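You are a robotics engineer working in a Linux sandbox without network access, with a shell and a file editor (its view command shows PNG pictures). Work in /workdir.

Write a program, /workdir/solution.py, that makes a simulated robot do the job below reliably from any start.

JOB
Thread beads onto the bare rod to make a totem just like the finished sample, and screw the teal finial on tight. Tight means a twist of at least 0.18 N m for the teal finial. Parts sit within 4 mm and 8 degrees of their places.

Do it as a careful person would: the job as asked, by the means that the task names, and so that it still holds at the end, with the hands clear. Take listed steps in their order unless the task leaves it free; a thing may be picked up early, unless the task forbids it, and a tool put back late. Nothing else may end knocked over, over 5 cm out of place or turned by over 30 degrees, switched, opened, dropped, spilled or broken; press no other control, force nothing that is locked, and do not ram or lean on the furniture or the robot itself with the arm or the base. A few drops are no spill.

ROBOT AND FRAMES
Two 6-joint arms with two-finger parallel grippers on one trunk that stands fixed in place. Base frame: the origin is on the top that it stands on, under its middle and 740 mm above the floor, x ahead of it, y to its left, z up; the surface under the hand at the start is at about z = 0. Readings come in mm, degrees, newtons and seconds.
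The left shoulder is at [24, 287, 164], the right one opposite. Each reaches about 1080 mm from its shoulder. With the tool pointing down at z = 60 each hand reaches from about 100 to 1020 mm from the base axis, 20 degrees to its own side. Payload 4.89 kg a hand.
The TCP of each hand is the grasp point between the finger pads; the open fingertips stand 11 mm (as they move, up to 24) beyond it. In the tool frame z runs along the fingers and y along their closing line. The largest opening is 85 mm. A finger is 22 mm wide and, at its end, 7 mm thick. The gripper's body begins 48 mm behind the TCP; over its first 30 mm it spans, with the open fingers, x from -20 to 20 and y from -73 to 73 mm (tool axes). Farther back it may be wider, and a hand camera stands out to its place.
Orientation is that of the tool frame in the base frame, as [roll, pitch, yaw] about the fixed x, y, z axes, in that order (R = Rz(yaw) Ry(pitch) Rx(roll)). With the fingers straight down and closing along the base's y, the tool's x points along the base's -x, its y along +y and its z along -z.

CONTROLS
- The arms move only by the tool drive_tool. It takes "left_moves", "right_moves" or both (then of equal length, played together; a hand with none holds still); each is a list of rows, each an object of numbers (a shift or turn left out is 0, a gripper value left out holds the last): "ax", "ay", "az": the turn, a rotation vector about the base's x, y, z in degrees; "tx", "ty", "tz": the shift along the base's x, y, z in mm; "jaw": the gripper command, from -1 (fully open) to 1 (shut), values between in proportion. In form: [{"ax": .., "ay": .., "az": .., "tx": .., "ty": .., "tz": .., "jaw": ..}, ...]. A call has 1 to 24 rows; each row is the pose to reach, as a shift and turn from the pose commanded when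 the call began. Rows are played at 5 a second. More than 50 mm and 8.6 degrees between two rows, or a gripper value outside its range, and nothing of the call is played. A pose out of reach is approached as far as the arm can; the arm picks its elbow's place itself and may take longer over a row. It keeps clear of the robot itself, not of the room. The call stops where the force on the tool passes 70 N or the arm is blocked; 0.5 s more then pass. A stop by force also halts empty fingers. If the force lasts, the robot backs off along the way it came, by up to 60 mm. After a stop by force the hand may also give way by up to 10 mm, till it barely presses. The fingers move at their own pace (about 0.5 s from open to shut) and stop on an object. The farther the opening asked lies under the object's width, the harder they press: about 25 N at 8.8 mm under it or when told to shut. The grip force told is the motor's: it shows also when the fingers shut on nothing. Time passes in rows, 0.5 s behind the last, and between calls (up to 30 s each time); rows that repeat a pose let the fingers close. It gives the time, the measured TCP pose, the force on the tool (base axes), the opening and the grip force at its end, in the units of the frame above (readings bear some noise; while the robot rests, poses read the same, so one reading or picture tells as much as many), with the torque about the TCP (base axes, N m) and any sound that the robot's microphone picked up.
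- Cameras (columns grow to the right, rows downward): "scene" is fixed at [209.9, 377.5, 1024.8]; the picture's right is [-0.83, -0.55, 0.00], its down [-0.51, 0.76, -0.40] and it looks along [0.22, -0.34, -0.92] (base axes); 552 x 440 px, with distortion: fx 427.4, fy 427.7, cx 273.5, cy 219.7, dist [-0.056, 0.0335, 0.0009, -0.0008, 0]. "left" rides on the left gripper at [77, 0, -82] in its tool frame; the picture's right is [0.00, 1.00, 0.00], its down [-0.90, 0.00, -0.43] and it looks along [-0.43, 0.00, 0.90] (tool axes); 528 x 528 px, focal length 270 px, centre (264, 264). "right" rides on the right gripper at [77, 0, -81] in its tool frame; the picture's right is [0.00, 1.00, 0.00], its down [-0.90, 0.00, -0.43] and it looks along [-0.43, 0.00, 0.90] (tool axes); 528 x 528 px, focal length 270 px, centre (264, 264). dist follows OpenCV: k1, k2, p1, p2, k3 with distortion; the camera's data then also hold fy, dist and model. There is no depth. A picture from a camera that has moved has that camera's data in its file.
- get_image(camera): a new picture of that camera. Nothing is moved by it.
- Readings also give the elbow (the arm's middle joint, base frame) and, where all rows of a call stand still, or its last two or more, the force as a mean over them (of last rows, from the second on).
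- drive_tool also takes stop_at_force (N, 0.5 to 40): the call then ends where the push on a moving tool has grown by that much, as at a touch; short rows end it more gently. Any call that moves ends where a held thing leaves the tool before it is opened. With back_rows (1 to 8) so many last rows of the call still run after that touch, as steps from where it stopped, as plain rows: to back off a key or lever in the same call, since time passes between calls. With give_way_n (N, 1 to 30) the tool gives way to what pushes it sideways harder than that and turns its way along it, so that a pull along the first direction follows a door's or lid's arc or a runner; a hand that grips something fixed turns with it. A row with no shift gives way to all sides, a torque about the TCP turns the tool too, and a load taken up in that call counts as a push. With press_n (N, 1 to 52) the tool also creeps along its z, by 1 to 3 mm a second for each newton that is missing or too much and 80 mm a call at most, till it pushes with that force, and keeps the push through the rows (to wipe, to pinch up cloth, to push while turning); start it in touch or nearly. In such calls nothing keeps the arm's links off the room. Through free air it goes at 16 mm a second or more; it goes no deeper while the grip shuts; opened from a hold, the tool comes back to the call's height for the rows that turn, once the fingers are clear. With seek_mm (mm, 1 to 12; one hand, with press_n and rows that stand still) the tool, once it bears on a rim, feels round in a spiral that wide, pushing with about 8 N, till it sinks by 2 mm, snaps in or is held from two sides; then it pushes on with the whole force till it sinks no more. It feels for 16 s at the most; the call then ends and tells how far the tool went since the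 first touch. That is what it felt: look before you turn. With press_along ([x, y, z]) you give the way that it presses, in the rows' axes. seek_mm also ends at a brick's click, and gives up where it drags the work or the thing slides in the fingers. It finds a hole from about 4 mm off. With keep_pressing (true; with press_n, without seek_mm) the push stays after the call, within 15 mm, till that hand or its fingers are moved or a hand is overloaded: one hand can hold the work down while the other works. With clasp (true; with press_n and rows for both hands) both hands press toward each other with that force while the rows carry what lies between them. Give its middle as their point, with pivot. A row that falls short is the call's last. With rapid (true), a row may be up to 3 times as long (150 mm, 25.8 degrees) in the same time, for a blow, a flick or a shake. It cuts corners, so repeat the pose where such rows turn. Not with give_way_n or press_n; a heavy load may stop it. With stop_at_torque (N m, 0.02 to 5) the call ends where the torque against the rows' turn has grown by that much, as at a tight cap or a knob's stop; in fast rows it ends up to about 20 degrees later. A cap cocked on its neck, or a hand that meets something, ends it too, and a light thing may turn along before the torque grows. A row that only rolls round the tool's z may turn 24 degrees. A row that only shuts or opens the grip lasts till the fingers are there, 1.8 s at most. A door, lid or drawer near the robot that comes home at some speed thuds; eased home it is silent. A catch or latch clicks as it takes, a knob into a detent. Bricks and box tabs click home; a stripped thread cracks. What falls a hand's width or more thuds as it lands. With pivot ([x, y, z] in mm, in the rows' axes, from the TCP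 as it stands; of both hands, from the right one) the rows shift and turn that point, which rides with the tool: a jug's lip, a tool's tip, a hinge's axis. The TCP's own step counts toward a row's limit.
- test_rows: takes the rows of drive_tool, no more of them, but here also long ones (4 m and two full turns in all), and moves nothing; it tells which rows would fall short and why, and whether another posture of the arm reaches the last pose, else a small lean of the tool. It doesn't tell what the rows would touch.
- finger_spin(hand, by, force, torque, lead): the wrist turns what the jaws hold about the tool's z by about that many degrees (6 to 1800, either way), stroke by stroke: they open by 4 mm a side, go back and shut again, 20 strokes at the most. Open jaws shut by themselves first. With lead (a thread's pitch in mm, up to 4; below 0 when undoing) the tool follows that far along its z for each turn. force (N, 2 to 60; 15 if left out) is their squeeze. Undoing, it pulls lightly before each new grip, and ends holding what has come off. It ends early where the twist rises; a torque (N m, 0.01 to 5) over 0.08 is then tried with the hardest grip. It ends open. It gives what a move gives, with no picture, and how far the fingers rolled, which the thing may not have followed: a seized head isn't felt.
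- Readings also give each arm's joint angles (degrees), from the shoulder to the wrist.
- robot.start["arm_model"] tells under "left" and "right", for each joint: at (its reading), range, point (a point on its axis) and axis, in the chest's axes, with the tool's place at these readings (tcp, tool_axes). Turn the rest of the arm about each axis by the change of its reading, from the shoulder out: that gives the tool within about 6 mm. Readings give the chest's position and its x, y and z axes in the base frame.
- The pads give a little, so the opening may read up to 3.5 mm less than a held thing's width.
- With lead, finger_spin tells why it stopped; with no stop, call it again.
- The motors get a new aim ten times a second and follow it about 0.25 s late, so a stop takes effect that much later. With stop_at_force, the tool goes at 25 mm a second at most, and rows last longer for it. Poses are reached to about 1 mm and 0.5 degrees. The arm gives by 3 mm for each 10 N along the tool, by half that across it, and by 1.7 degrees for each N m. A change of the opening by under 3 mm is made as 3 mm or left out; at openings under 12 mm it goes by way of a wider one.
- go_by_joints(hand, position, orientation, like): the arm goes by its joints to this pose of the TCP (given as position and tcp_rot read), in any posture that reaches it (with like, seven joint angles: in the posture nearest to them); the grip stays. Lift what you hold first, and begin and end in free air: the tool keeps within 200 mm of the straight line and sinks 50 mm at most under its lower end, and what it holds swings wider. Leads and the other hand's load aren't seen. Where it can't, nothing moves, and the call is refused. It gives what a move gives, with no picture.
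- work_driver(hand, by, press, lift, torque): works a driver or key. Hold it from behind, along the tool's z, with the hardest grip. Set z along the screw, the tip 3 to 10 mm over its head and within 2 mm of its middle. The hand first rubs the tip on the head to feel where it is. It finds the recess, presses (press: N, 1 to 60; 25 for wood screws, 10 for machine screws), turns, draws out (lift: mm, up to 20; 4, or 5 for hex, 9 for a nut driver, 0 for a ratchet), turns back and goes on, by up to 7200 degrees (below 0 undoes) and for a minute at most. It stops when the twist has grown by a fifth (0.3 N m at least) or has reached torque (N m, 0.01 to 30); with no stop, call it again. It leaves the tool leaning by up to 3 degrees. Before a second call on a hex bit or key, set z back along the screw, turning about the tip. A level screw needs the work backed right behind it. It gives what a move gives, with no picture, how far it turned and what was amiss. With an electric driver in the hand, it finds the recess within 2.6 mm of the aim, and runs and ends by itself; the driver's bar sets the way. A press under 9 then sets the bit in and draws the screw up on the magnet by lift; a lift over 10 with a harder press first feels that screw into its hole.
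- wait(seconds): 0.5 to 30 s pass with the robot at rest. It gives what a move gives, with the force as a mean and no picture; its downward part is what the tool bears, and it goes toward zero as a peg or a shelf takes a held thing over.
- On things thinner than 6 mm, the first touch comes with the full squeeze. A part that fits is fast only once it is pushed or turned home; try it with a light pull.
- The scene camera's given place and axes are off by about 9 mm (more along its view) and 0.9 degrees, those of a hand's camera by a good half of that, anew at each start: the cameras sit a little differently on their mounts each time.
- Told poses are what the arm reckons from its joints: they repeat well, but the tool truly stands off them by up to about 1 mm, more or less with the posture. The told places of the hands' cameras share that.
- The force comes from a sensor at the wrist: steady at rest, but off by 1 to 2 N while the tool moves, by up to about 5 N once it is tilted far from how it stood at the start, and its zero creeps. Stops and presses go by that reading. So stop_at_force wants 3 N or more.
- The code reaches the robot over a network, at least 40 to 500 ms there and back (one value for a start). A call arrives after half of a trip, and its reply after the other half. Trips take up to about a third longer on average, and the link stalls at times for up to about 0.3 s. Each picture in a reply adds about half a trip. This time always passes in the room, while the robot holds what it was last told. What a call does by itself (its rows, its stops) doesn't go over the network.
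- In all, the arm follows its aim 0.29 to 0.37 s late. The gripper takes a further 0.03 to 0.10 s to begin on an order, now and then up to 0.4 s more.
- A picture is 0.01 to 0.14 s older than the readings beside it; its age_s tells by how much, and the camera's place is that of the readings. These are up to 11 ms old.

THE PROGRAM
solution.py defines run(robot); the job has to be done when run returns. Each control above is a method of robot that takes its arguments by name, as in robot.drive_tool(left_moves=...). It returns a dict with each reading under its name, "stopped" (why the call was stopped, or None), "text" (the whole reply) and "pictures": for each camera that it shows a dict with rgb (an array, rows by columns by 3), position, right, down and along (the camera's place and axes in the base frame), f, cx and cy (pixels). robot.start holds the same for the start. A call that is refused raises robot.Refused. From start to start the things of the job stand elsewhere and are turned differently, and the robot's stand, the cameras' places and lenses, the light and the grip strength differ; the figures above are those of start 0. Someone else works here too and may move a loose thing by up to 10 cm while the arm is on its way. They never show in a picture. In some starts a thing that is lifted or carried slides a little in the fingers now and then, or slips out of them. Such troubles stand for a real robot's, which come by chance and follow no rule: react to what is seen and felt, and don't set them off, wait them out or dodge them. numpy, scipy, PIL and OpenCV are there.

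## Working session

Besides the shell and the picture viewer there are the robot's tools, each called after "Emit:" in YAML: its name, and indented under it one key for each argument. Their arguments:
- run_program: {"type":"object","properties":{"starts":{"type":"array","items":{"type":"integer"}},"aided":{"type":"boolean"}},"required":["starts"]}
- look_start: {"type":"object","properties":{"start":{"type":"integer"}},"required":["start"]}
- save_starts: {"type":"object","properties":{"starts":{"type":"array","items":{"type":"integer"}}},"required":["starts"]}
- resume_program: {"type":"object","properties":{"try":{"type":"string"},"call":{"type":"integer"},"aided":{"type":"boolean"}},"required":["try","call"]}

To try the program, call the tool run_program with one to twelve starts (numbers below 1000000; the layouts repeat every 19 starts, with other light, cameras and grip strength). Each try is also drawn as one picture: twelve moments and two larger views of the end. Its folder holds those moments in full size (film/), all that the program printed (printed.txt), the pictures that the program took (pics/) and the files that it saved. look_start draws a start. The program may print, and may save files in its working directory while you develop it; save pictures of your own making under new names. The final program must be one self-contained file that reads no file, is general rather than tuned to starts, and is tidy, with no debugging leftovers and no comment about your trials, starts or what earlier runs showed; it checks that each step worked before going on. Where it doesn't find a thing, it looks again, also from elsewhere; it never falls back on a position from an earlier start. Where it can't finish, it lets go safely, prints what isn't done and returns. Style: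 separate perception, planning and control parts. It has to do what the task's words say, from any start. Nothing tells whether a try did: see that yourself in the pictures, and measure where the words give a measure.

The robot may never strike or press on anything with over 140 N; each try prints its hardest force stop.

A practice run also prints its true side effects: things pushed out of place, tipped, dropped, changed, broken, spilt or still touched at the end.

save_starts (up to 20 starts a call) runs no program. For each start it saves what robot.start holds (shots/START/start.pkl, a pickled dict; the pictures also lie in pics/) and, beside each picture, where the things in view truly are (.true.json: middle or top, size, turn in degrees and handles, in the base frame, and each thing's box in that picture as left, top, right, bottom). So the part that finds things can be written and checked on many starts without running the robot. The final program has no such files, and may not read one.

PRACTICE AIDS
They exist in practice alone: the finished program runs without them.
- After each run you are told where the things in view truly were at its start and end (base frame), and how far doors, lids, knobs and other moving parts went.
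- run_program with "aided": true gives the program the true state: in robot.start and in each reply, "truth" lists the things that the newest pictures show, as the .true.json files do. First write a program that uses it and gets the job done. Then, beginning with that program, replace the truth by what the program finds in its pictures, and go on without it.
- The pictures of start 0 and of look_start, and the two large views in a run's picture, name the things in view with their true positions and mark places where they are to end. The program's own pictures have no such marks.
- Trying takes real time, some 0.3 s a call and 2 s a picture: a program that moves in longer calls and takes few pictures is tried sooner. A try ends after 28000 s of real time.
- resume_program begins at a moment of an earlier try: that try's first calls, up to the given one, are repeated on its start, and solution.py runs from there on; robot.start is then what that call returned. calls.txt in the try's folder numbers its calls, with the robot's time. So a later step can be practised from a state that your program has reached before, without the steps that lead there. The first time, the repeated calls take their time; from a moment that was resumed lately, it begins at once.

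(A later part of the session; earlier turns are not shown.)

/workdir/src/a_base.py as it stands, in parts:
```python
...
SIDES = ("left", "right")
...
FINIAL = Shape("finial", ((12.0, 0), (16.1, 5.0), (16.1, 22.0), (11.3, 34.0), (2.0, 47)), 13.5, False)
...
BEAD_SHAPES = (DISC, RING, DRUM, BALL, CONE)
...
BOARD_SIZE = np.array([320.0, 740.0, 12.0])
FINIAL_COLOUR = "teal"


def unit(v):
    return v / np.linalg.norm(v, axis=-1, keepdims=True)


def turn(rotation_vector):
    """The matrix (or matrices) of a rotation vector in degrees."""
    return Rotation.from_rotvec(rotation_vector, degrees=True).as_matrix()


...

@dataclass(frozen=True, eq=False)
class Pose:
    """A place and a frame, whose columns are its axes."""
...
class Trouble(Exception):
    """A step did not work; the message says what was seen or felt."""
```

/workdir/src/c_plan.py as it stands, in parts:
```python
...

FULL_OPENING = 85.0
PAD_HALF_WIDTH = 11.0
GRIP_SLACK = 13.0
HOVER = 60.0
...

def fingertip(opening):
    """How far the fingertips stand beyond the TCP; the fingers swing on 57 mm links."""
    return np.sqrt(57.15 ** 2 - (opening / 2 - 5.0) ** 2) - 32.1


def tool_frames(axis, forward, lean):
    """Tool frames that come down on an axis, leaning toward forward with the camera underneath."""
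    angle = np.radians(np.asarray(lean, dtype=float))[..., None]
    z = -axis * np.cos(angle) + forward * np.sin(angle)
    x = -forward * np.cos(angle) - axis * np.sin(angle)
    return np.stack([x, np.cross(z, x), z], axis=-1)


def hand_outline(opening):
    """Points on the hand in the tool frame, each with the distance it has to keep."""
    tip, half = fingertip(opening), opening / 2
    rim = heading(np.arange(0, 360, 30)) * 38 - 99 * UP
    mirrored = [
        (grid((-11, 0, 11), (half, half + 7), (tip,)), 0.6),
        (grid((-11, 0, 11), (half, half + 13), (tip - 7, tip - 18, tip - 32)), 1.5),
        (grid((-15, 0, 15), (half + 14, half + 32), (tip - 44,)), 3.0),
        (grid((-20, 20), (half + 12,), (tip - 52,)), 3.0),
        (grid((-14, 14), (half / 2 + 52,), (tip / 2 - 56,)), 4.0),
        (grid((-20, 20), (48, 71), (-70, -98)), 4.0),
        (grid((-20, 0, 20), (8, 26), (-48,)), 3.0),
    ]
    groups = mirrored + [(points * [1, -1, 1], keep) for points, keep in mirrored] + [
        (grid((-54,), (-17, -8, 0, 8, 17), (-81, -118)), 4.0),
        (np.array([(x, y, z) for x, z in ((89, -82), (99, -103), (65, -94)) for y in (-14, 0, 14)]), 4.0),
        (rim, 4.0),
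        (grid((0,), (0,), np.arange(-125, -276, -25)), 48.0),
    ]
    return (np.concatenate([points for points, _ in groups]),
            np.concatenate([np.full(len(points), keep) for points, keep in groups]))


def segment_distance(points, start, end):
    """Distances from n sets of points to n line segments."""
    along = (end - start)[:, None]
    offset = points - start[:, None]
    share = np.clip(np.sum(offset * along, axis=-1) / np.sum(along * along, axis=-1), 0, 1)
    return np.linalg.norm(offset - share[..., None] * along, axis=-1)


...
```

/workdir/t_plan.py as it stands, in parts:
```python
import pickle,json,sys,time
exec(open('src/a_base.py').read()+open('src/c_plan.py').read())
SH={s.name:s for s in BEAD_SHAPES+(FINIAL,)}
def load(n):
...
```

Emit:
run_program:
  starts: [19,21,22,26,27,29,30,37]
  aided: true

```text
start 19: the program ran to its end; ended at 177 s after 77 calls; force stops 0; side effects: none; picture: runs/011_start19/film.png
truly, at the start (base frame, mm): totem foot middle [334.0, 23.0, 155.0], turned -89.0 degrees; blue disc bead middle [469.0, -1.0, 20.0], turned 29.0 degrees; white ring bead middle [449.0, -105.0, 19.0], turned -53.0 degrees; red drum bead middle [160.0, -65.0, 17.0], turned -24.0 degrees; green cone bead middle [241.0, -333.0, 24.0], turned -90.0 degrees; yellow ball bead middle [376.0, 388.0, 26.0], turned 41.0 degrees; white disc bead middle [299.0, -115.0, 20.0], turned 75.0 degrees; black ring bead middle [413.0, 162.0, 19.0], turned 96.0 degrees; green drum bead middle [407.0, -181.0, 24.0], turned 48.0 degrees; orange cone bead middle [417.0, 232.0, 24.0], turned -11.0 degrees; blue ball bead middle [134.0, 21.0, 14.0], turned 5.0 degrees; yellow disc bead middle [332.0, 148.0, 20.0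], turned -89.0 degrees; red ring bead middle [428.0, -323.0, 19.0], turned -160.0 degrees; teal finial middle [338.0, -192.0, 36.0], turned 91.0 degrees; finished sample totem middle [597.0, -199.0, 177.0], turned -98.0 degrees; bead board middle [334.0, 23.0, 6.0], turned -89.0 degrees
truly, at the end (base frame, mm): totem foot middle [334.0, 23.0, 155.0], turned -89.0 degrees; blue disc bead middle [469.0, -1.0, 20.0], turned 29.0 degrees; white ring bead middle [449.0, -105.0, 19.0], turned -53.0 degrees; red drum bead middle [160.0, -65.0, 17.0], turned -24.0 degrees; green cone bead middle [241.0, -333.0, 24.0], turned -90.0 degrees; yellow ball bead middle [376.0, 388.0, 26.0], turned 41.0 degrees; white disc bead middle [299.0, -115.0, 20.0], turned 75.0 degrees; black ring bead middle [413.0, 162.0, 19.0], turned 96.0 degrees; green drum bead middle [407.0, -181.0, 24.0], turned 48.0 degrees; orange cone bead middle [417.0, 232.0, 24.0], turned -11.0 degrees; blue ball bead middle [134.0, 21.0, 14.0], turned 5.0 degrees; yellow disc bead middle [332.0, 148.0, 20.0], turned -89.0 degrees; red ring bead middle [428.0, -323.0, 19.0], turned -160.0 degrees; teal finial middle [338.0, -192.0, 36.0], turned 91.0 degrees

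start 21: the program ran to its end; ended at 119 s after 72 calls; force stops 0; side effects: none; picture: runs/011_start21/film.png
truly, at the start (base frame, mm): totem foot middle [375.0, 75.0, 155.0], turned -90.0 degrees; blue disc bead middle [475.0, 290.0, 20.0], turned -90.0 degrees; white ring bead middle [475.0, -50.0, 19.0], turned -90.0 degrees; red drum bead middle [248.0, 176.0, 24.0], turned -166.0 degrees; green cone bead middle [206.0, -254.0, 21.0], turned -152.0 degrees; yellow ball bead middle [384.0, 473.0, 19.0], turned -174.0 degrees; white disc bead middle [496.0, 33.0, 20.0], turned -66.0 degrees; black ring bead middle [390.0, 178.0, 19.0], turned 92.0 degrees; green drum bead middle [469.0, -117.0, 24.0], turned 62.0 degrees; orange cone bead middle [379.0, 276.0, 24.0], turned 8.0 degrees; blue ball bead middle [248.0, 48.0, 26.0], turned -58.0 degrees; yellow disc bead middle [399.0, -62.0, 20.0], turned 77.0 degrees; red ring bead middle [428.0, -253.0, 19.0], turned 162.0 degrees; teal finial middle [329.0, -51.0, 26.0], turned -102.0 degrees; finished sample totem middle [644.0, -21.0, 177.0], turned -103.0 degrees; green ball bead middle [275.0, 290.0, 26.0], turned -90.0 degrees
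truly, at the end (base frame, mm): totem foot middle [375.0, 75.0, 155.0], turned -90.0 degrees; blue disc bead middle [475.0, 290.0, 20.0], turned -90.0 degrees; white ring bead middle [475.0, -50.0, 19.0], turned -90.0 degrees; red drum bead middle [248.0, 176.0, 24.0], turned -166.0 degrees; green cone bead middle [206.0, -254.0, 21.0], turned -152.0 degrees; yellow ball bead middle [384.0, 473.0, 19.0], turned -174.0 degrees; white disc bead middle [496.0, 33.0, 20.0], turned -66.0 degrees; black ring bead middle [390.0, 178.0, 19.0], turned 92.0 degrees; green drum bead middle [469.0, -117.0, 24.0], turned 62.0 degrees; orange cone bead middle [379.0, 276.0, 24.0], turned 8.0 degrees; blue ball bead middle [248.0, 48.0, 26.0], turned -58.0 degrees; yellow disc bead middle [399.0, -62.0, 20.0], turned 77.0 degrees; red ring bead middle [428.0, -253.0, 19.0], turned 162.0 degrees; teal finial middle [329.0, -51.0, 26.0], turned -102.0 degrees

start 22: the program ran to its end; ended at 137 s after 77 calls; force stops 0; side effects: none; picture: runs/011_start22/film.png
truly, at the start (base frame, mm): totem foot middle [321.0, 3.0, 155.0], turned -8.0 degrees; blue disc bead middle [465.0, 209.0, 20.0], turned 87.0 degrees; white ring bead middle [493.0, 139.0, 19.0], turned -96.0 degrees; red drum bead middle [224.0, 115.0, 24.0], turned -4.0 degrees; green cone bead middle [225.0, -304.0, 24.0], turned -74.0 degrees; yellow ball bead middle [454.0, 445.0, 14.0], turned 99.0 degrees; white disc bead middle [359.0, -138.0, 20.0], turned -31.0 degrees; black ring bead middle [476.0, 51.0, 19.0], turned -49.0 degrees; green drum bead middle [449.0, -174.0, 24.0], turned -69.0 degrees; orange cone bead middle [371.0, 234.0, 24.0], turned -89.0 degrees; blue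 ball bead middle [200.0, -112.0, 14.0], turned 20.0 degrees; yellow disc bead middle [373.0, 144.0, 20.0], turned -89.0 degrees; red ring bead middle [327.0, -304.0, 19.0], turned 164.0 degrees; teal finial middle [498.0, -33.0, 26.0], turned 26.0 degrees; finished sample totem middle [647.0, -142.0, 177.0], turned -80.0 degrees; bead board middle [376.0, 19.0, 6.0], turned -89.0 degrees
truly, at the end (base frame, mm): totem foot middle [321.0, 3.0, 155.0], turned -8.0 degrees; blue disc bead middle [465.0, 209.0, 20.0], turned 87.0 degrees; white ring bead middle [493.0, 139.0, 19.0], turned -96.0 degrees; red drum bead middle [224.0, 115.0, 24.0], turned -4.0 degrees; green cone bead middle [225.0, -304.0, 24.0], turned -74.0 degrees; yellow ball bead middle [454.0, 445.0, 14.0], turned 99.0 degrees; white disc bead middle [359.0, -138.0, 20.0], turned -31.0 degrees; black ring bead middle [476.0, 51.0, 19.0], turned -49.0 degrees; green drum bead middle [449.0, -174.0, 24.0], turned -69.0 degrees; orange cone bead middle [371.0, 234.0, 24.0], turned -89.0 degrees; blue ball bead middle [200.0, -112.0, 14.0], turned 20.0 degrees; yellow disc bead middle [373.0, 144.0, 20.0], turned -89.0 degrees; red ring bead middle [327.0, -304.0, 19.0], turned 164.0 degrees; teal finial middle [498.0, -33.0, 26.0], turned 26.0 degrees

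start 26: the program ran to its end; ended at 141 s after 76 calls; force stops 0; side effects: none; picture: runs/011_start26/film.png
truly, at the start (base frame, mm): totem foot middle [375.0, 75.0, 155.0], turned -90.0 degrees; blue disc bead middle [475.0, 290.0, 20.0], turned -90.0 degrees; white ring bead middle [443.0, -83.0, 19.0], turned -123.0 degrees; red drum bead middle [186.0, 227.0, 15.0], turned 87.0 degrees; green cone bead middle [190.0, -254.0, 12.0], turned 130.0 degrees; yellow ball bead middle [396.0, 358.0, 26.0], turned 77.0 degrees; white disc bead middle [375.0, -50.0, 20.0], turned -90.0 degrees; black ring bead middle [480.0, 86.0, 19.0], turned -174.0 degrees; green drum bead middle [513.0, -28.0, 24.0], turned -93.0 degrees; orange cone bead middle [378.0, 187.0, 24.0], turned 18.0 degrees; blue ball bead middle [193.0, 111.0, 14.0], turned 125.0 degrees; yellow disc bead middle [508.0, 188.0, 20.0], turned 131.0 degrees; red ring bead middle [372.0, -201.0, 19.0], turned 170.0 degrees; teal finial middle [349.0, -124.0, 26.0], turned -158.0 degrees; finished sample totem middle [647.0, -55.0, 177.0], turned -96.0 degrees; blue drum bead middle [275.0, -140.0, 24.0], turned -90.0 degrees
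truly, at the end (base frame, mm): totem foot middle [375.0, 75.0, 155.0], turned -90.0 degrees; blue disc bead middle [475.0, 290.0, 20.0], turned -90.0 degrees; white ring bead middle [443.0, -83.0, 19.0], turned -123.0 degrees; red drum bead middle [186.0, 227.0, 15.0], turned 87.0 degrees; green cone bead middle [190.0, -254.0, 12.0], turned 130.0 degrees; yellow ball bead middle [396.0, 358.0, 26.0], turned 77.0 degrees; white disc bead middle [375.0, -50.0, 20.0], turned -90.0 degrees; black ring bead middle [480.0, 86.0, 19.0], turned -174.0 degrees; green drum bead middle [513.0, -28.0, 24.0], turned -93.0 degrees; orange cone bead middle [378.0, 187.0, 24.0], turned 18.0 degrees; blue ball bead middle [193.0, 111.0, 14.0], turned 125.0 degrees; yellow disc bead middle [508.0, 188.0, 20.0], turned 131.0 degrees; red ring bead middle [372.0, -201.0, 19.0], turned 170.0 degrees; teal finial middle [349.0, -124.0, 26.0], turned -158.0 degrees

start 27: the program ran to its end; ended at 156 s after 72 calls; force stops 0; side effects: none; picture: runs/011_start27/film.png
truly, at the start (base frame, mm): totem foot middle [443.0, 87.0, 155.0], turned -104.0 degrees; blue disc bead middle [425.0, 290.0, 20.0], turned -90.0 degrees; white ring bead middle [461.0, -73.0, 19.0], turned -10.0 degrees; red drum bead middle [138.0, 38.0, 15.0], turned -91.0 degrees; green cone bead middle [250.0, -261.0, 24.0], turned 88.0 degrees; yellow ball bead middle [411.0, 366.0, 26.0], turned -110.0 degrees; white disc bead middle [325.0, -50.0, 20.0], turned -90.0 degrees; black ring bead middle [432.0, 220.0, 19.0], turned 18.0 degrees; green drum bead middle [261.0, -60.0, 24.0], turned 75.0 degrees; orange cone bead middle [282.0, 62.0, 24.0], turned 29.0 degrees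; blue ball bead middle [140.0, 3.0, 14.0], turned -147.0 degrees; yellow disc bead middle [282.0, 189.0, 20.0], turned -149.0 degrees; red ring bead middle [412.0, -266.0, 19.0], turned -3.0 degrees; teal finial middle [341.0, -135.0, 26.0], turned -73.0 degrees; finished sample totem middle [606.0, -70.0, 177.0], turned -89.0 degrees; bead board middle [325.0, 75.0, 6.0], turned -90.0 degrees
truly, at the end (base frame, mm): totem foot middle [443.0, 87.0, 155.0], turned -104.0 degrees; blue disc bead middle [425.0, 290.0, 20.0], turned -90.0 degrees; white ring bead middle [461.0, -73.0, 19.0], turned -10.0 degrees; red drum bead middle [138.0, 38.0, 15.0], turned -91.0 degrees; green cone bead middle [250.0, -261.0, 24.0], turned 88.0 degrees; yellow ball bead middle [411.0, 366.0, 26.0], turned -110.0 degrees; white disc bead middle [325.0, -50.0, 20.0], turned -90.0 degrees; black ring bead middle [432.0, 220.0, 19.0], turned 18.0 degrees; green drum bead middle [261.0, -60.0, 24.0], turned 75.0 degrees; orange cone bead middle [282.0, 62.0, 24.0], turned 29.0 degrees; blue ball bead middle [140.0, 3.0, 14.0], turned -147.0 degrees; yellow disc bead middle [282.0, 189.0, 20.0], turned -149.0 degrees; red ring bead middle [412.0, -266.0, 19.0], turned -3.0 degrees; teal finial middle [341.0, -135.0, 26.0], turned -73.0 degrees
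no grasp blue ball [140.   3.  14.]
no grasp red drum [138.  38.  15.]

start 29: the program ran to its end; ended at 153 s after 77 calls; force stops 0; side effects: none; picture: runs/011_start29/film.png
truly, at the start (base frame, mm): totem foot middle [359.0, -174.0, 155.0], turned 177.0 degrees; blue disc bead middle [519.0, 117.0, 20.0], turned -49.0 degrees; white ring bead middle [488.0, -50.0, 19.0], turned -168.0 degrees; red drum bead middle [188.0, -9.0, 12.0], turned -137.0 degrees; green cone bead middle [303.0, -415.0, 24.0], turned 2.0 degrees; yellow ball bead middle [357.0, 270.0, 26.0], turned 12.0 degrees; white disc bead middle [518.0, 21.0, 20.0], turned -23.0 degrees; black ring bead middle [512.0, -127.0, 19.0], turned 106.0 degrees; green drum bead middle [487.0, -251.0, 24.0], turned -134.0 degrees; orange cone bead middle [375.0, 140.0, 24.0], turned -90.0 degrees; blue ball bead middle [197.0, 60.0, 18.0], turned 57.0 degrees; yellow disc bead middle [317.0, 42.0, 20.0], turned 178.0 degrees; red ring bead middle [439.0, -429.0, 19.0], turned -13.0 degrees; teal finial middle [380.0, -266.0, 26.0], turned 63.0 degrees; finished sample totem middle [654.0, -271.0, 177.0], turned -86.0 degrees; green ball bead middle [275.0, 140.0, 26.0], turned -90.0 degrees
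truly, at the end (base frame, mm): totem foot middle [359.0, -174.0, 155.0], turned 177.0 degrees; blue disc bead middle [519.0, 117.0, 20.0], turned -49.0 degrees; white ring bead middle [488.0, -50.0, 19.0], turned -168.0 degrees; red drum bead middle [188.0, -9.0, 12.0], turned -137.0 degrees; green cone bead middle [303.0, -415.0, 24.0], turned 2.0 degrees; yellow ball bead middle [357.0, 270.0, 26.0], turned 12.0 degrees; white disc bead middle [518.0, 21.0, 20.0], turned -23.0 degrees; black ring bead middle [512.0, -127.0, 19.0], turned 106.0 degrees; green drum bead middle [487.0, -251.0, 24.0], turned -134.0 degrees; orange cone bead middle [375.0, 140.0, 24.0], turned -90.0 degrees; blue ball bead middle [197.0, 60.0, 18.0], turned 57.0 degrees; yellow disc bead middle [317.0, 42.0, 20.0], turned 178.0 degrees; red ring bead middle [439.0, -429.0, 19.0], turned -13.0 degrees; teal finial middle [380.0, -266.0, 26.0], turned 63.0 degrees; orange t-shirt middle [359.0, 471.0, 35.0], its own corners (two of the hem, then the upper outer ends) [[279.0, 476.0, 2.0], [356.0, 495.0, 2.0], [376.0, 371.0, 1.0], [299.0, 543.0, 3.0]], the middle of its top edge [452.0, 419.0, 2.0], 18% lying open

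start 30: the program ran to its end; ended at 180 s after 77 calls; force stops 0; side effects: none; picture: runs/011_start30/film.png
truly, at the start (base frame, mm): totem foot middle [375.0, 25.0, 155.0], turned -90.0 degrees; blue disc bead middle [508.0, 33.0, 20.0], turned 114.0 degrees; white ring bead middle [399.0, -97.0, 19.0], turned -105.0 degrees; red drum bead middle [238.0, 65.0, 24.0], turned 78.0 degrees; green cone bead middle [200.0, -329.0, 19.0], turned 16.0 degrees; yellow ball bead middle [520.0, 305.0, 26.0], turned 157.0 degrees; white disc bead middle [320.0, -93.0, 20.0], turned 36.0 degrees; black ring bead middle [490.0, -167.0, 19.0], turned -3.0 degrees; green drum bead middle [505.0, -43.0, 24.0], turned 99.0 degrees; orange cone bead middle [459.0, 221.0, 24.0], turned 37.0 degrees; blue ball bead middle [238.0, 134.0, 26.0], turned 26.0 degrees; yellow disc bead middle [488.0, 131.0, 20.0], turned -135.0 degrees; red ring bead middle [407.0, -357.0, 14.0], turned -140.0 degrees; teal finial middle [378.0, -163.0, 26.0], turned -4.0 degrees; finished sample totem middle [641.0, -157.0, 177.0], turned -80.0 degrees; bead board middle [375.0, 25.0, 6.0], turned -90.0 degrees
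truly, at the end (base frame, mm): totem foot middle [375.0, 25.0, 155.0], turned -90.0 degrees; blue disc bead middle [508.0, 33.0, 20.0], turned 114.0 degrees; white ring bead middle [399.0, -97.0, 19.0], turned -105.0 degrees; red drum bead middle [238.0, 65.0, 24.0], turned 78.0 degrees; green cone bead middle [200.0, -329.0, 19.0], turned 16.0 degrees; yellow ball bead middle [520.0, 305.0, 26.0], turned 157.0 degrees; white disc bead middle [320.0, -93.0, 20.0], turned 36.0 degrees; black ring bead middle [490.0, -167.0, 19.0], turned -3.0 degrees; green drum bead middle [505.0, -43.0, 24.0], turned 99.0 degrees; orange cone bead middle [459.0, 221.0, 24.0], turned 37.0 degrees; blue ball bead middle [238.0, 134.0, 26.0], turned 26.0 degrees; yellow disc bead middle [488.0, 131.0, 20.0], turned -135.0 degrees; red ring bead middle [407.0, -357.0, 14.0], turned -140.0 degrees; teal finial middle [378.0, -163.0, 26.0], turned -4.0 degrees

start 37: the program ran to its end; ended at 179 s after 78 calls; force stops 0; side effects: none; picture: runs/011_start37/film.png
truly, at the start (base frame, mm): totem foot middle [262.0, 88.0, 155.0], turned 172.0 degrees; blue disc bead middle [434.0, 237.0, 20.0], turned 86.0 degrees; white ring bead middle [465.0, -148.0, 19.0], turned 70.0 degrees; red drum bead middle [145.0, -93.0, 15.0], turned 101.0 degrees; green cone bead middle [153.0, -262.0, 20.0], turned -68.0 degrees; yellow ball bead middle [268.0, 305.0, 26.0], turned -13.0 degrees; white disc bead middle [284.0, -96.0, 20.0], turned -159.0 degrees; black ring bead middle [447.0, 84.0, 19.0], turned 98.0 degrees; green drum bead middle [449.0, -20.0, 24.0], turned 56.0 degrees; orange cone bead middle [325.0, 240.0, 24.0], turned -90.0 degrees; blue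 ball bead middle [136.0, -18.0, 14.0], turned -155.0 degrees; yellow disc bead middle [389.0, 152.0, 20.0], turned -90.0 degrees; red ring bead middle [457.0, -235.0, 19.0], turned -134.0 degrees; teal finial middle [356.0, -149.0, 26.0], turned -81.0 degrees; finished sample totem middle [579.0, -108.0, 177.0], turned -91.0 degrees; bead board middle [325.0, 25.0, 6.0], turned -90.0 degrees
truly, at the end (base frame, mm): totem foot middle [262.0, 88.0, 155.0], turned 172.0 degrees; blue disc bead middle [434.0, 237.0, 20.0], turned 86.0 degrees; white ring bead middle [465.0, -148.0, 19.0], turned 70.0 degrees; red drum bead middle [145.0, -93.0, 15.0], turned 101.0 degrees; green cone bead middle [153.0, -262.0, 20.0], turned -68.0 degrees; yellow ball bead middle [268.0, 305.0, 26.0], turned -13.0 degrees; white disc bead middle [284.0, -96.0, 20.0], turned -159.0 degrees; black ring bead middle [447.0, 84.0, 19.0], turned 98.0 degrees; green drum bead middle [449.0, -20.0, 24.0], turned 56.0 degrees; orange cone bead middle [325.0, 240.0, 24.0], turned -90.0 degrees; blue ball bead middle [136.0, -18.0, 14.0], turned -155.0 degrees; yellow disc bead middle [389.0, 152.0, 20.0], turned -90.0 degrees; red ring bead middle [457.0, -235.0, 19.0], turned -134.0 degrees; teal finial middle [356.0, -149.0, 26.0], turned -81.0 degrees
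```

```bash
cd /workdir && cat > crops.py <<'E'
import pickle,numpy as np,cv2,sys,glob
from scipy.spatial.transform import Rotation as Rot
rows=[]
names=['blue disc','white ring','white disc','black ring','red drum','red ring','green cone','orange cone','yellow ball','blue ball','teal finial','green drum']
for f in sorted(glob.glob('runs/011_*/shots.pkl')):
    S=pickle.load(open(f,'rb')); row=[]
    for n in names:
        im=np.zeros((130,130,3),np.uint8)
        for s in S:
            if s['tag']=='hover' and s['name']==n:
                p=s['reply']['pictures'][s['cam']]; t=s['T'].get(n+' bead') or s['T'][n]
                Y=(np.array(t['centre'])-p['position'])@np.array([p['right'],p['down'],p['along']]).T; uv=Y[:2]/Y[2]*270.5+263.5
                im=cv2.getRectSubPix(p['rgb'][:,:,::-1].copy(),(130,130),tuple(map(float,uv))); cv2.putText(im,str(t['tilt']),(2,12),0,.4,(0,0,255),1)
        row.append(im)
    rows.append(np.hstack(row))
cv2.imwrite('tmp/a.png',np.vstack(rows))
E
python3 crops.py
```

```text
(no output)
```

View /workdir/tmp/a.png

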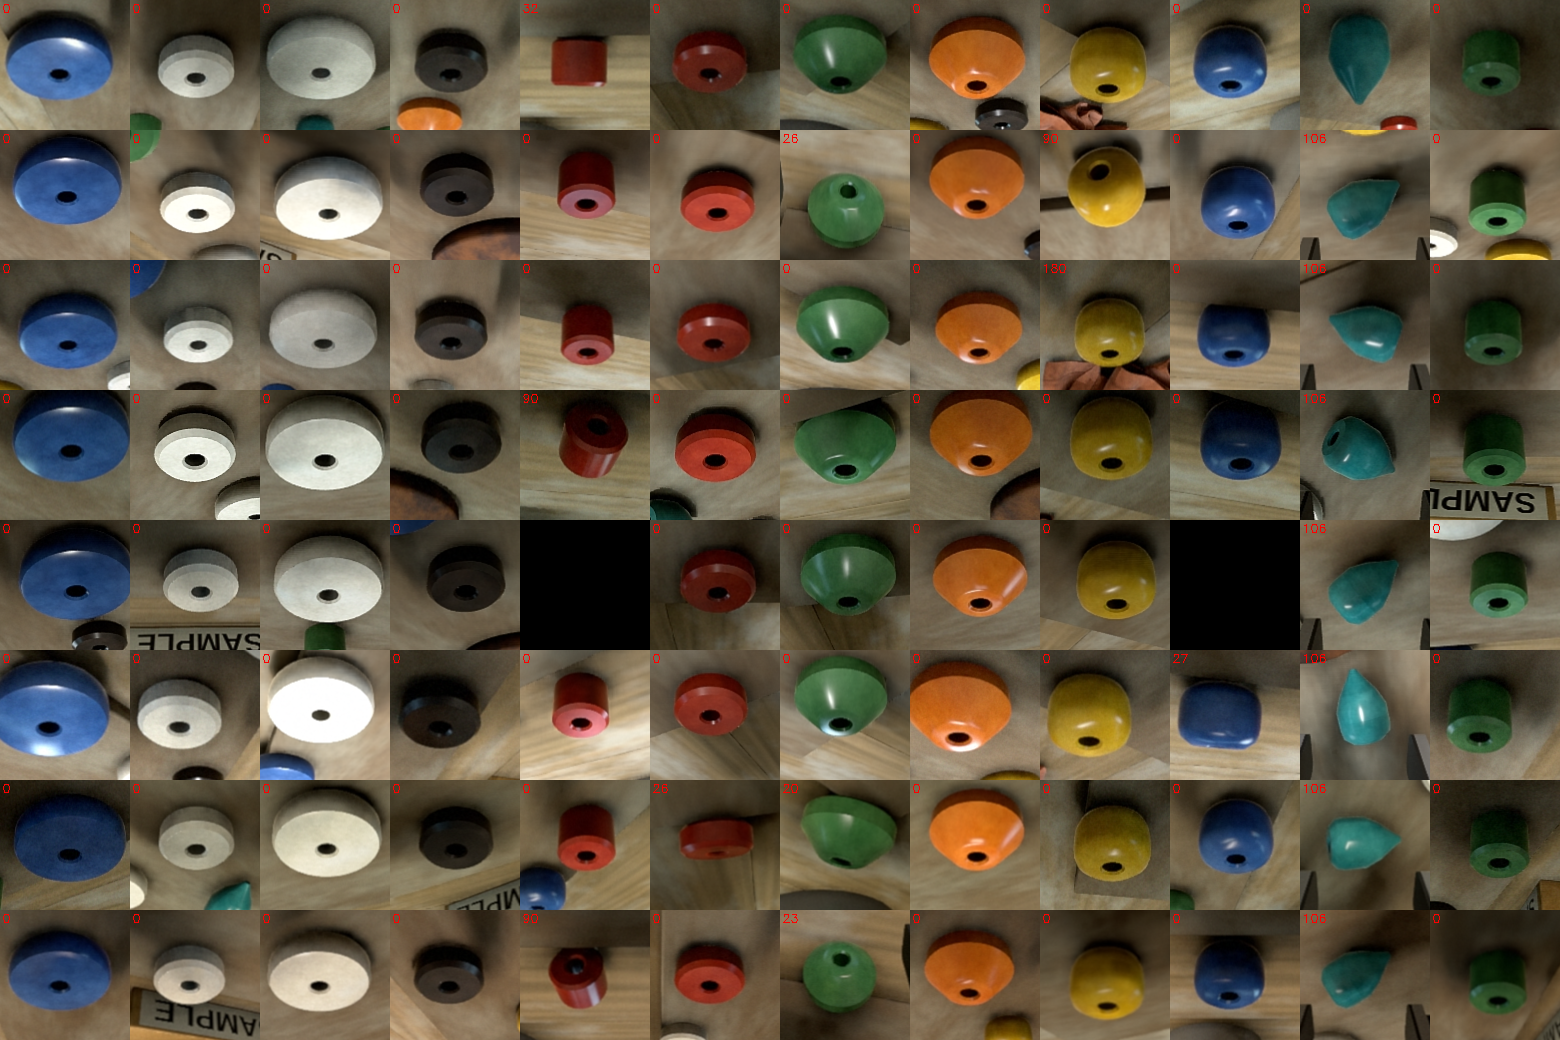

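```bash
cd /workdir && python3 - <<'E'
import pickle,numpy as np,cv2
rows=[]
for f,tag in (('007_start23','shut'),('007_start23','over'),('007_start31','over')):
    S=pickle.load(open(f'runs/{f}/shots.pkl','rb'))
    ims=[s['reply']['pictures'][s['cam']]['rgb'][200:430,164:364,::-1] for s in S if s['tag']==tag][:8]
    rows.append(np.hstack(ims))
ims=[]
for f in ('011_start19','011_start27','011_start30'):
    S=pickle.load(open(f'runs/{f}/shots.pkl','rb'))
    ims+=[s['reply']['pictures'][s['cam']]['rgb'][:,176:352,::-1] for s in S if s['tag']=='sample']
r=np.hstack(ims); rows.append(np.pad(r,((0,0),(0,1600-r.shape[1]),(0,0))))
cv2.imwrite('tmp/a.png',np.vstack(rows))
E
```

```text
(no output)
```

View /workdir/tmp/a.png

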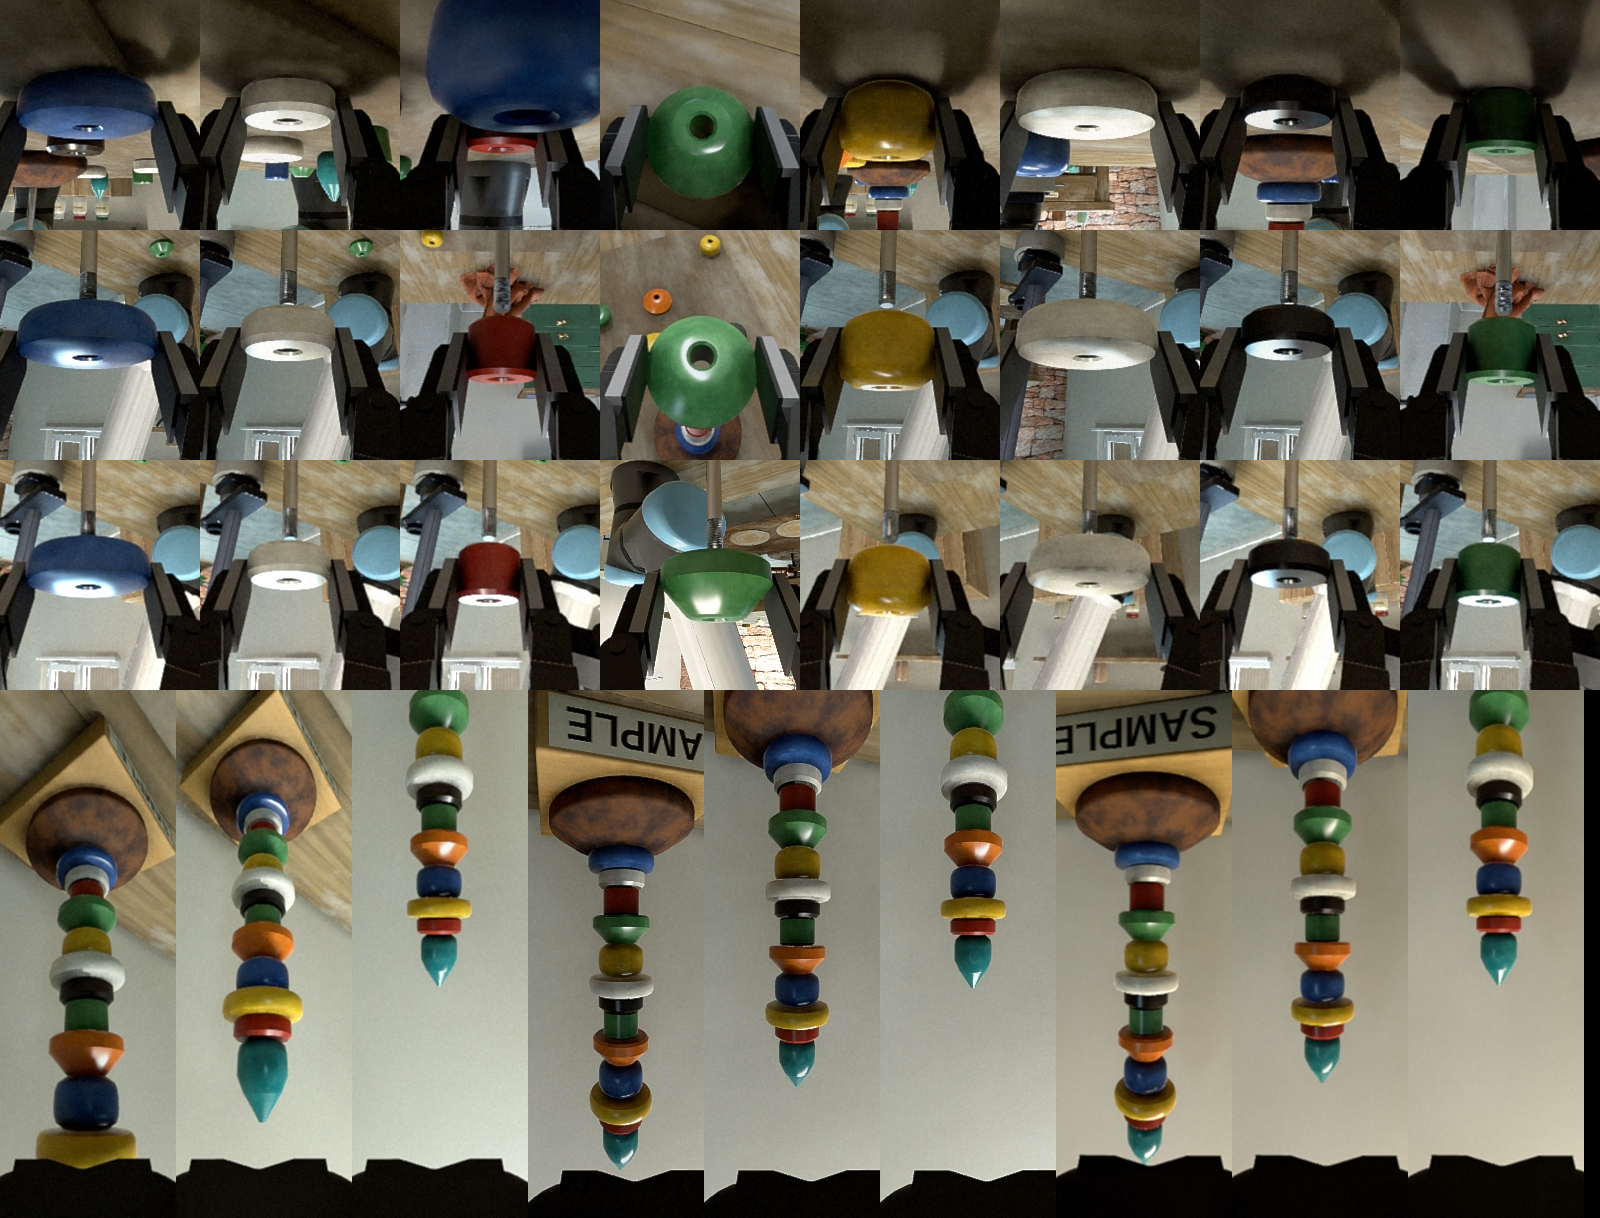

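```bash
cd /workdir && python3 - <<'E'
a=open('src/a_base.py').read(); c=open('src/c_plan.py').read()
i=c.index('def fingertip'); j=c.index('def tool_frames'); k=c.index('def hand_outline'); l=c.index('def segment_distance')
moved=c[i:j]+c[k:l]
c=c[:i]+c[j:k]+c[l:]
c=c.replace("FULL_OPENING = 85.0\nPAD_HALF_WIDTH = 11.0\n","")
a=a.replace('FINIAL_COLOUR = "teal"\n','FINIAL_COLOUR = "teal"\nFULL_OPENING = 85.0\nPAD_HALF_WIDTH = 11.0\nLENS = np.array([77.0, 0.0, -82.0])\n')
a=a.replace("@dataclass(frozen=True, eq=False)\nclass Pose",moved+"@dataclass(frozen=True, eq=False)\nclass Pose")
open('src/a_base.py','w').write(a); open('src/c_plan.py','w').write(c)
E
cat > src/b_perception.py <<'E'
# =====================================================================================
# Perception: from pictures to the places of things
# =====================================================================================


class View:
    """One picture of a hand camera, with the camera's place and what the hand itself hides."""

    def __init__(self, side, picture, tool, opening):
        self.side = side
        self.rgb = np.ascontiguousarray(picture["rgb"])
        self.focal = picture["f"]
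        self.middle = np.array([picture["cx"], picture["cy"]]) - 0.5
        axes = np.array([picture["right"], picture["down"], picture["along"]]).T
        self.told = Pose(np.array(picture["position"], dtype=float), Rotation.from_matrix(axes).as_matrix())
        self.eye, self.frame = self.told.place, self.told.frame
        self.tool, self.opening = tool, opening
        self.free = self.uncovered()

    def remount(self, error):
        """Corrects the camera's told place by a shift and a turn in its own frame."""
        self.eye = self.told.place + self.told.frame @ error[:3]
        self.frame = self.told.frame @ turn(error[3:])

    def uncovered(self):
        """A mask of the pixels that the fingers and the palm leave free."""
        mask = np.ones(self.rgb.shape[:2], np.uint8)
        outline = hand_outline(self.opening)[0]
        outline = outline[(outline[:, 2] > -75) & (outline[:, 0] > -25)]
        for group in (outline[:, 1] >= self.opening / 2, outline[:, 1] <= -self.opening / 2, outline[:, 2] < -45):
            pixels = self.project(self.tool.place + outline[group] @ self.tool.frame.T)
            cv2.fillConvexPoly(mask, cv2.convexHull(pixels.astype(np.int32)), 0)
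        return mask

    def project(self, points):
        local = (points - self.eye) @ self.frame
        return local[..., :2] / np.maximum(local[..., 2:], 1e-3) * self.focal + self.middle

    def rays(self, pixels):
        flat = (pixels - self.middle) / self.focal
        return unit(np.concatenate([flat, np.ones_like(flat[..., :1])], axis=-1) @ self.frame.T)

    def scale(self, point):
        """Pixels per mm at a point."""
        return self.focal / max((point - self.eye) @ self.frame[:, 2], 1e-3)

    def shows(self, points, margin=0):
        free = cv2.erode(self.free, np.ones((2 * margin + 1,) * 2), borderValue=0) if margin else self.free
        return sample(free, self.project(points), cv2.INTER_NEAREST) > 0


def sample(image, pixels, how=cv2.INTER_LINEAR):
    """An image's values at an array of pixel positions; zero outside the image."""
    where = np.clip(pixels, -9, 9999).astype(np.float32).reshape(len(pixels), -1, 2)
    return cv2.remap(image, where, None, how).reshape(pixels.shape[:-1] + image.shape[2:])


def level_grid(low, high, step, level):
    """A grid of points at one height, with x along its rows and y along its columns."""
    x, y = np.meshgrid(np.arange(low[0], high[0], step), np.arange(low[1], high[1], step), indexing="ij")
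    return np.stack([x, y, np.full(x.shape, level)], axis=-1).astype(float)


def mount_error(views):
    """How a camera truly sits on its hand, from the grain of the table as seen in several views."""
    ground = level_grid((40, -560), (640, 560), 1.0, BOARD_SIZE[2])
    sift, features = cv2.SIFT_create(nfeatures=2000, contrastThreshold=0.01), []
    for view in views:
        flat = sample(cv2.cvtColor(view.rgb, cv2.COLOR_RGB2GRAY), view.project(ground), cv2.INTER_CUBIC)
        keys, descriptors = sift.detectAndCompute(flat, view.shows(ground, 8).astype(np.uint8))
        if len(keys) > 10:
            spots = ground[0, 0] + np.array([(key.pt[1], key.pt[0], 0) for key in keys])
            features.append((view, spots, descriptors))
    matches = []
    for (one, spots, descriptors), (other, other_spots, other_descriptors) in itertools.combinations(features, 2):
        near = (cdist(spots, other_spots) < 45).astype(np.uint8)
        pairs = cv2.BFMatcher().knnMatch(descriptors, other_descriptors, 2, mask=near)
        good = [pair[0] for pair in pairs if len(pair) == 2 and pair[0].distance < 0.7 * pair[1].distance]
        if len(good) > 5:
            matches.append((one, one.project(spots[[match.queryIdx for match in good]]),
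                            other, other.project(other_spots[[match.trainIdx for match in good]])))
    if sum(len(match[1]) for match in matches) < 100:
        raise Trouble("too little of the table was seen to set up a hand camera")

    def misses(error):
        for view in views:
            view.remount(error)
        return np.concatenate([unit(np.cross(one.rays(a), other.rays(b))) @ (one.eye - other.eye)
                               for one, a, other, b in matches])

    error = np.zeros(6)
    for tolerance in (3.0, 1.0, 0.5):
        error = least_squares(misses, error, loss="cauchy", f_scale=tolerance).x
    return error


def top_view(views, ground):
    """The table from above: the median of the views, so that what is tall or passing drops out."""
    layers = []
    for view in views:
        layer = sample(view.rgb, view.project(ground)).astype(np.float32)
        layer[~view.shows(ground, 8)] = np.nan
        layers.append(layer)
    layers = np.array(layers)
    for _ in range(2):
        common = masked_median(layers)
        for layer in layers:
            layer *= np.nanmedian((common + 4) / (layer + 4), axis=(0, 1))
    return masked_median(layers)


def masked_median(layers):
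    """The median over the first axis, leaving out what is missing."""
    count = np.sum(~np.isnan(layers), axis=0, keepdims=True)
    ordered = np.sort(layers, axis=0)
    return np.mean([np.take_along_axis(ordered, np.maximum(i, 0), 0)[0] for i in ((count - 1) // 2, count // 2)], axis=0)
E
sed -i 's/^from scipy.spatial.transform import Rotation/from scipy.spatial.distance import cdist\nfrom scipy.spatial.transform import Rotation/' src/a_base.py
cat > pdev.py <<'E'
import pickle,json,sys,time,glob,os
exec(open('src/a_base.py').read()+open('src/b_perception.py').read())
SH={s.name:s for s in BEAD_SHAPES+(FINIAL,)}
RUNS=sorted(glob.glob('runs/011_*'))
def mkview(s):
    h=s['cam']; L=s['last']
    return View(h,s['reply']['pictures'][h],Pose(np.array(L[h+'_position'],float),Rotation.from_euler('xyz',L[h+'_tcp_rot'],degrees=True).as_matrix()),L[h+'_finger_gap'])
def load(run,recal=False):
    S=[s for s in pickle.load(open(run+'/shots.pkl','rb')) if s['cam']!='scene']
    for s in S: s['view']=mkview(s)
    f='tmp/cal_'+os.path.basename(run)+'.pkl'
    if recal or not os.path.exists(f):
        t=time.time(); cal={h:mount_error([s['view'] for s in S if s['cam']==h and s['tag']=='survey']) for h in SIDES}
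        print(run,{h:np.round(e,2) for h,e in cal.items()},'%.1fs'%(time.time()-t)); pickle.dump(cal,open(f,'wb'))
    cal=pickle.load(open(f,'rb'))
    for s in S: s['view'].remount(cal[s['cam']])
    T={}
    for s in S:
        for t in s['reply']['truth']: T.setdefault(t['name'],t)
    return S,T
def tagged(S,tag): return [s['view'] for s in S if s['tag']==tag]
def sheet(ims,cols,name='tmp/a.png'):
    H=max(i.shape[0] for i in ims); W=max(i.shape[1] for i in ims)
    ims=[np.pad(i,((0,H-i.shape[0]),(0,W-i.shape[1]),(0,0))) for i in ims]
    while len(ims)%cols: ims.append(ims[0]*0)
    cv2.imwrite(name,np.vstack([np.hstack(ims[i:i+cols]) for i in range(0,len(ims),cols)])[:,:,::-1])
E
cat > t1.py <<'E'
from pdev import *
ims=[]
for r in RUNS:
    S,T=load(r); t=time.time()
    m=top_view(tagged(S,'survey'),level_grid((40,-660),(720,700),2.,22.)); print(time.time()-t)
    ims.append(np.clip(np.nan_to_num(m),0,255).astype(np.uint8)[::-1,::-1])
sheet(ims,2)
E
python3 t1.py
```

```text
runs/011_start19 {'left': array([-0.52, -0.8 ,  1.99,  0.26,  0.03, -0.57]), 'right': array([ 2.45,  0.27, -4.09, -0.51,  0.07, -0.01])} 3.6s
0.5282938480377197
runs/011_start21 {'left': array([ 0.01,  2.73, -0.61, -0.43, -0.18,  0.02]), 'right': array([-1.1 , -3.17, -2.72,  0.71, -0.17,  0.27])} 3.5s
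0.5758247375488281
runs/011_start22 {'left': array([ -1.62,  -2.47, -14.22,   0.07,  -0.29,   0.41]), 'right': array([ 1.05, -4.35, -5.25, -0.37,  0.02,  0.03])} 3.6s
0.5598526000976562
runs/011_start26 {'left': array([-3.68,  4.44, 11.23,  0.18,  0.18,  0.33]), 'right': array([ 1.17,  0.42,  8.9 ,  0.18, -0.54,  0.44])} 3.3s
0.5206124782562256
runs/011_start27 {'left': array([-4.73,  0.39,  6.86,  0.16, -0.47,  0.1 ]), 'right': array([-3.15,  1.05, -0.01,  0.38,  0.43, -0.22])} 3.3s
0.5127742290496826
runs/011_start29 {'left': array([ 6.790e+00, -4.030e+00,  1.458e+01,  3.000e-01,  3.200e-01,
        1.000e-02]), 'right': array([ 1.63,  5.35, -5.55, -0.12,  0.33, -0.24])} 3.4s
0.4987678527832031
runs/011_start30 {'left': array([-1.96, -1.04,  4.03,  0.13, -0.36, -0.22]), 'right': array([-0.65,  3.4 , -1.93,  0.18, -0.08, -0.26])} 3.2s
0.5257432460784912
runs/011_start37 {'left': array([-1.78, -4.95, -1.17, -0.16,  0.22, -0.15]), 'right': array([ 3.15, -0.1 , -9.97, -0.31,  0.02, -0.1 ])} 2.8s
0.5363624095916748
```

View /workdir/tmp/a.png

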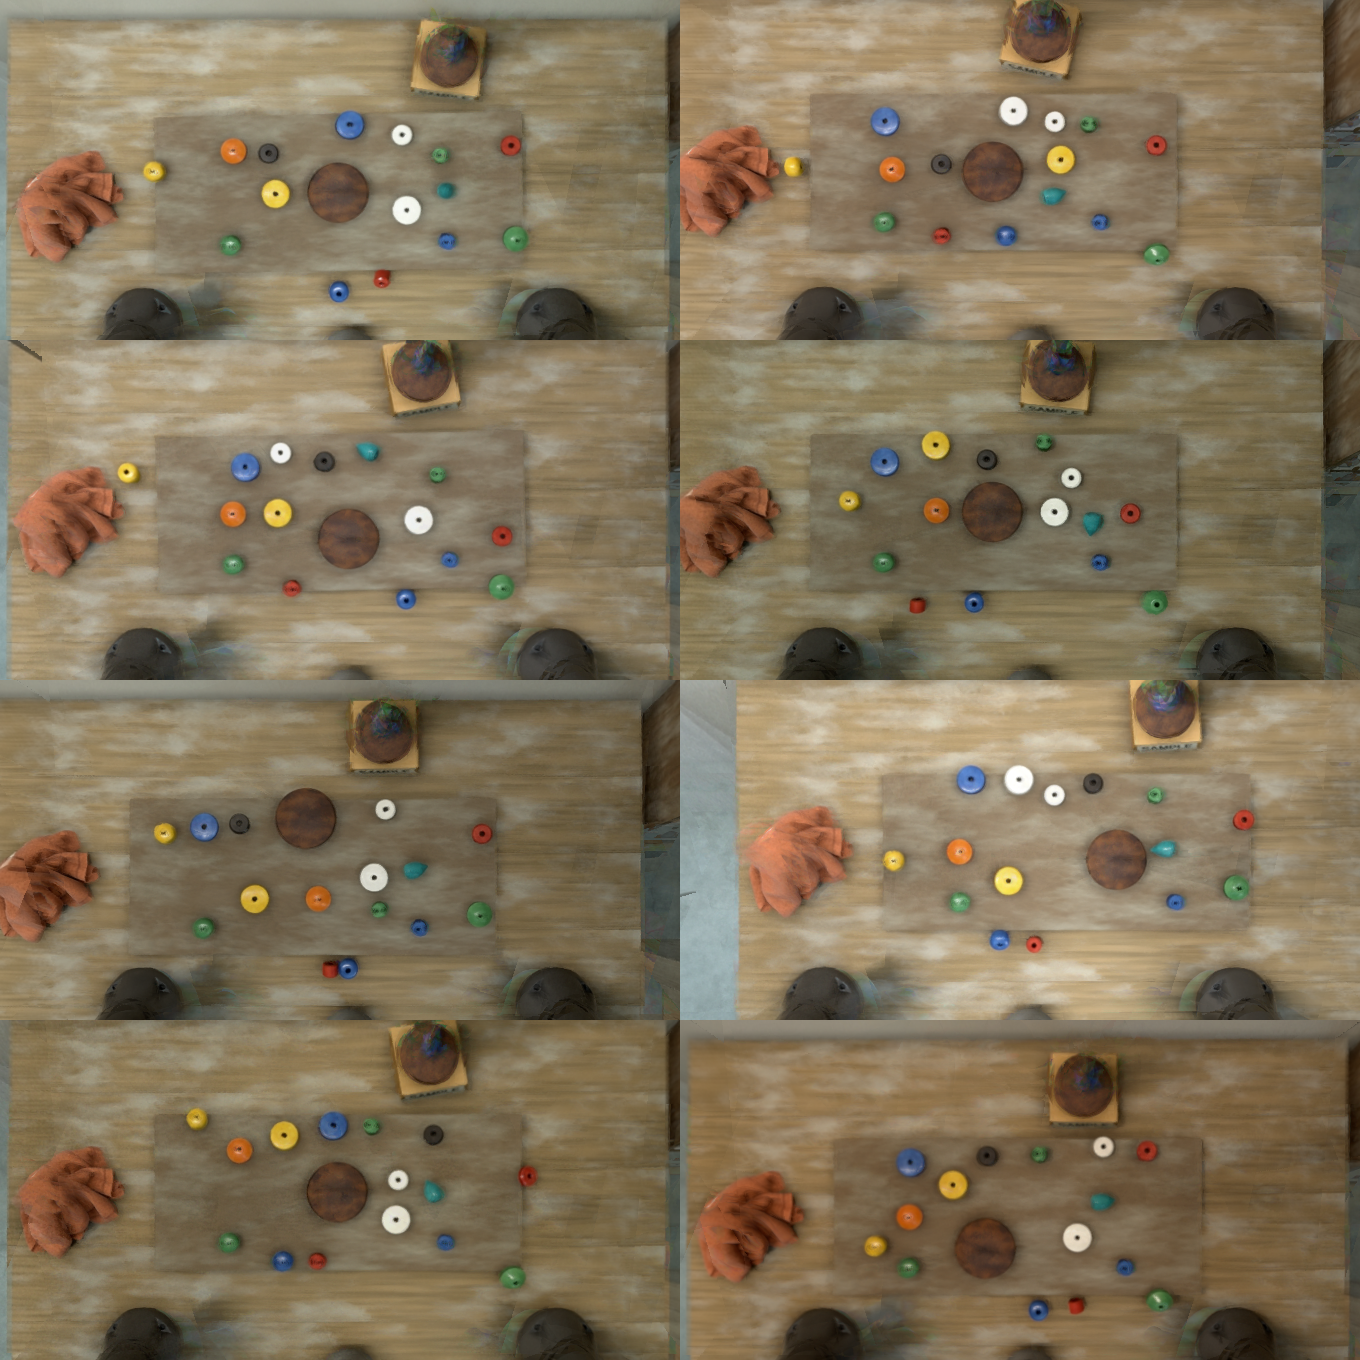

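```bash
cd /workdir && python3 - <<'E'
import pickle,glob,numpy as np
for f in sorted(glob.glob('runs/*/shots.pkl')):
    S=pickle.load(open(f,'rb')); seen={}
    for s in S:
        for t in s['reply'].get('truth',[]):
            n=t['name']; c=np.array(t['centre']); now=s['last'].get('time_s') if 'last' in s else None
            if n in seen and np.linalg.norm(seen[n][0]-c)>3 and c[2]<45 or (n in seen and 'foot' in n and np.linalg.norm(seen[n][0]-c)>1.5):
                if not (s.get('name') and n.startswith(s['name']) and s['tag'] in('shut','lift')): print(f[5:17],n,seen[n],'->',c,now,s['tag'],s.get('name'),t['tilt'])
            seen[n]=(c,now)
E
```

```text
003_start0/s orange cone bead (array([417., 232.,  24.]), 211.7) -> [398. 316.  24.] 229.4 held orange cone None 0
004_start0/s totem foot (array([334.,  26., 156.]), 131.6) -> [334.  28. 157.] 133.5 push None 2
006_start4/s white disc bead (array([378., -53.,  79.]), 317.3) -> [446.  37.  20.] 327.8 slip None 0
007_start23/ yellow ball bead (array([496., 377.,  26.]), 210.2) -> [429. 375.  26.] 220.8 hover yellow ball 0
007_start31/ yellow ball bead (array([283., 434.,  26.]), 217.2) -> [243. 463.  26.] 230.5 hover yellow ball 0
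```

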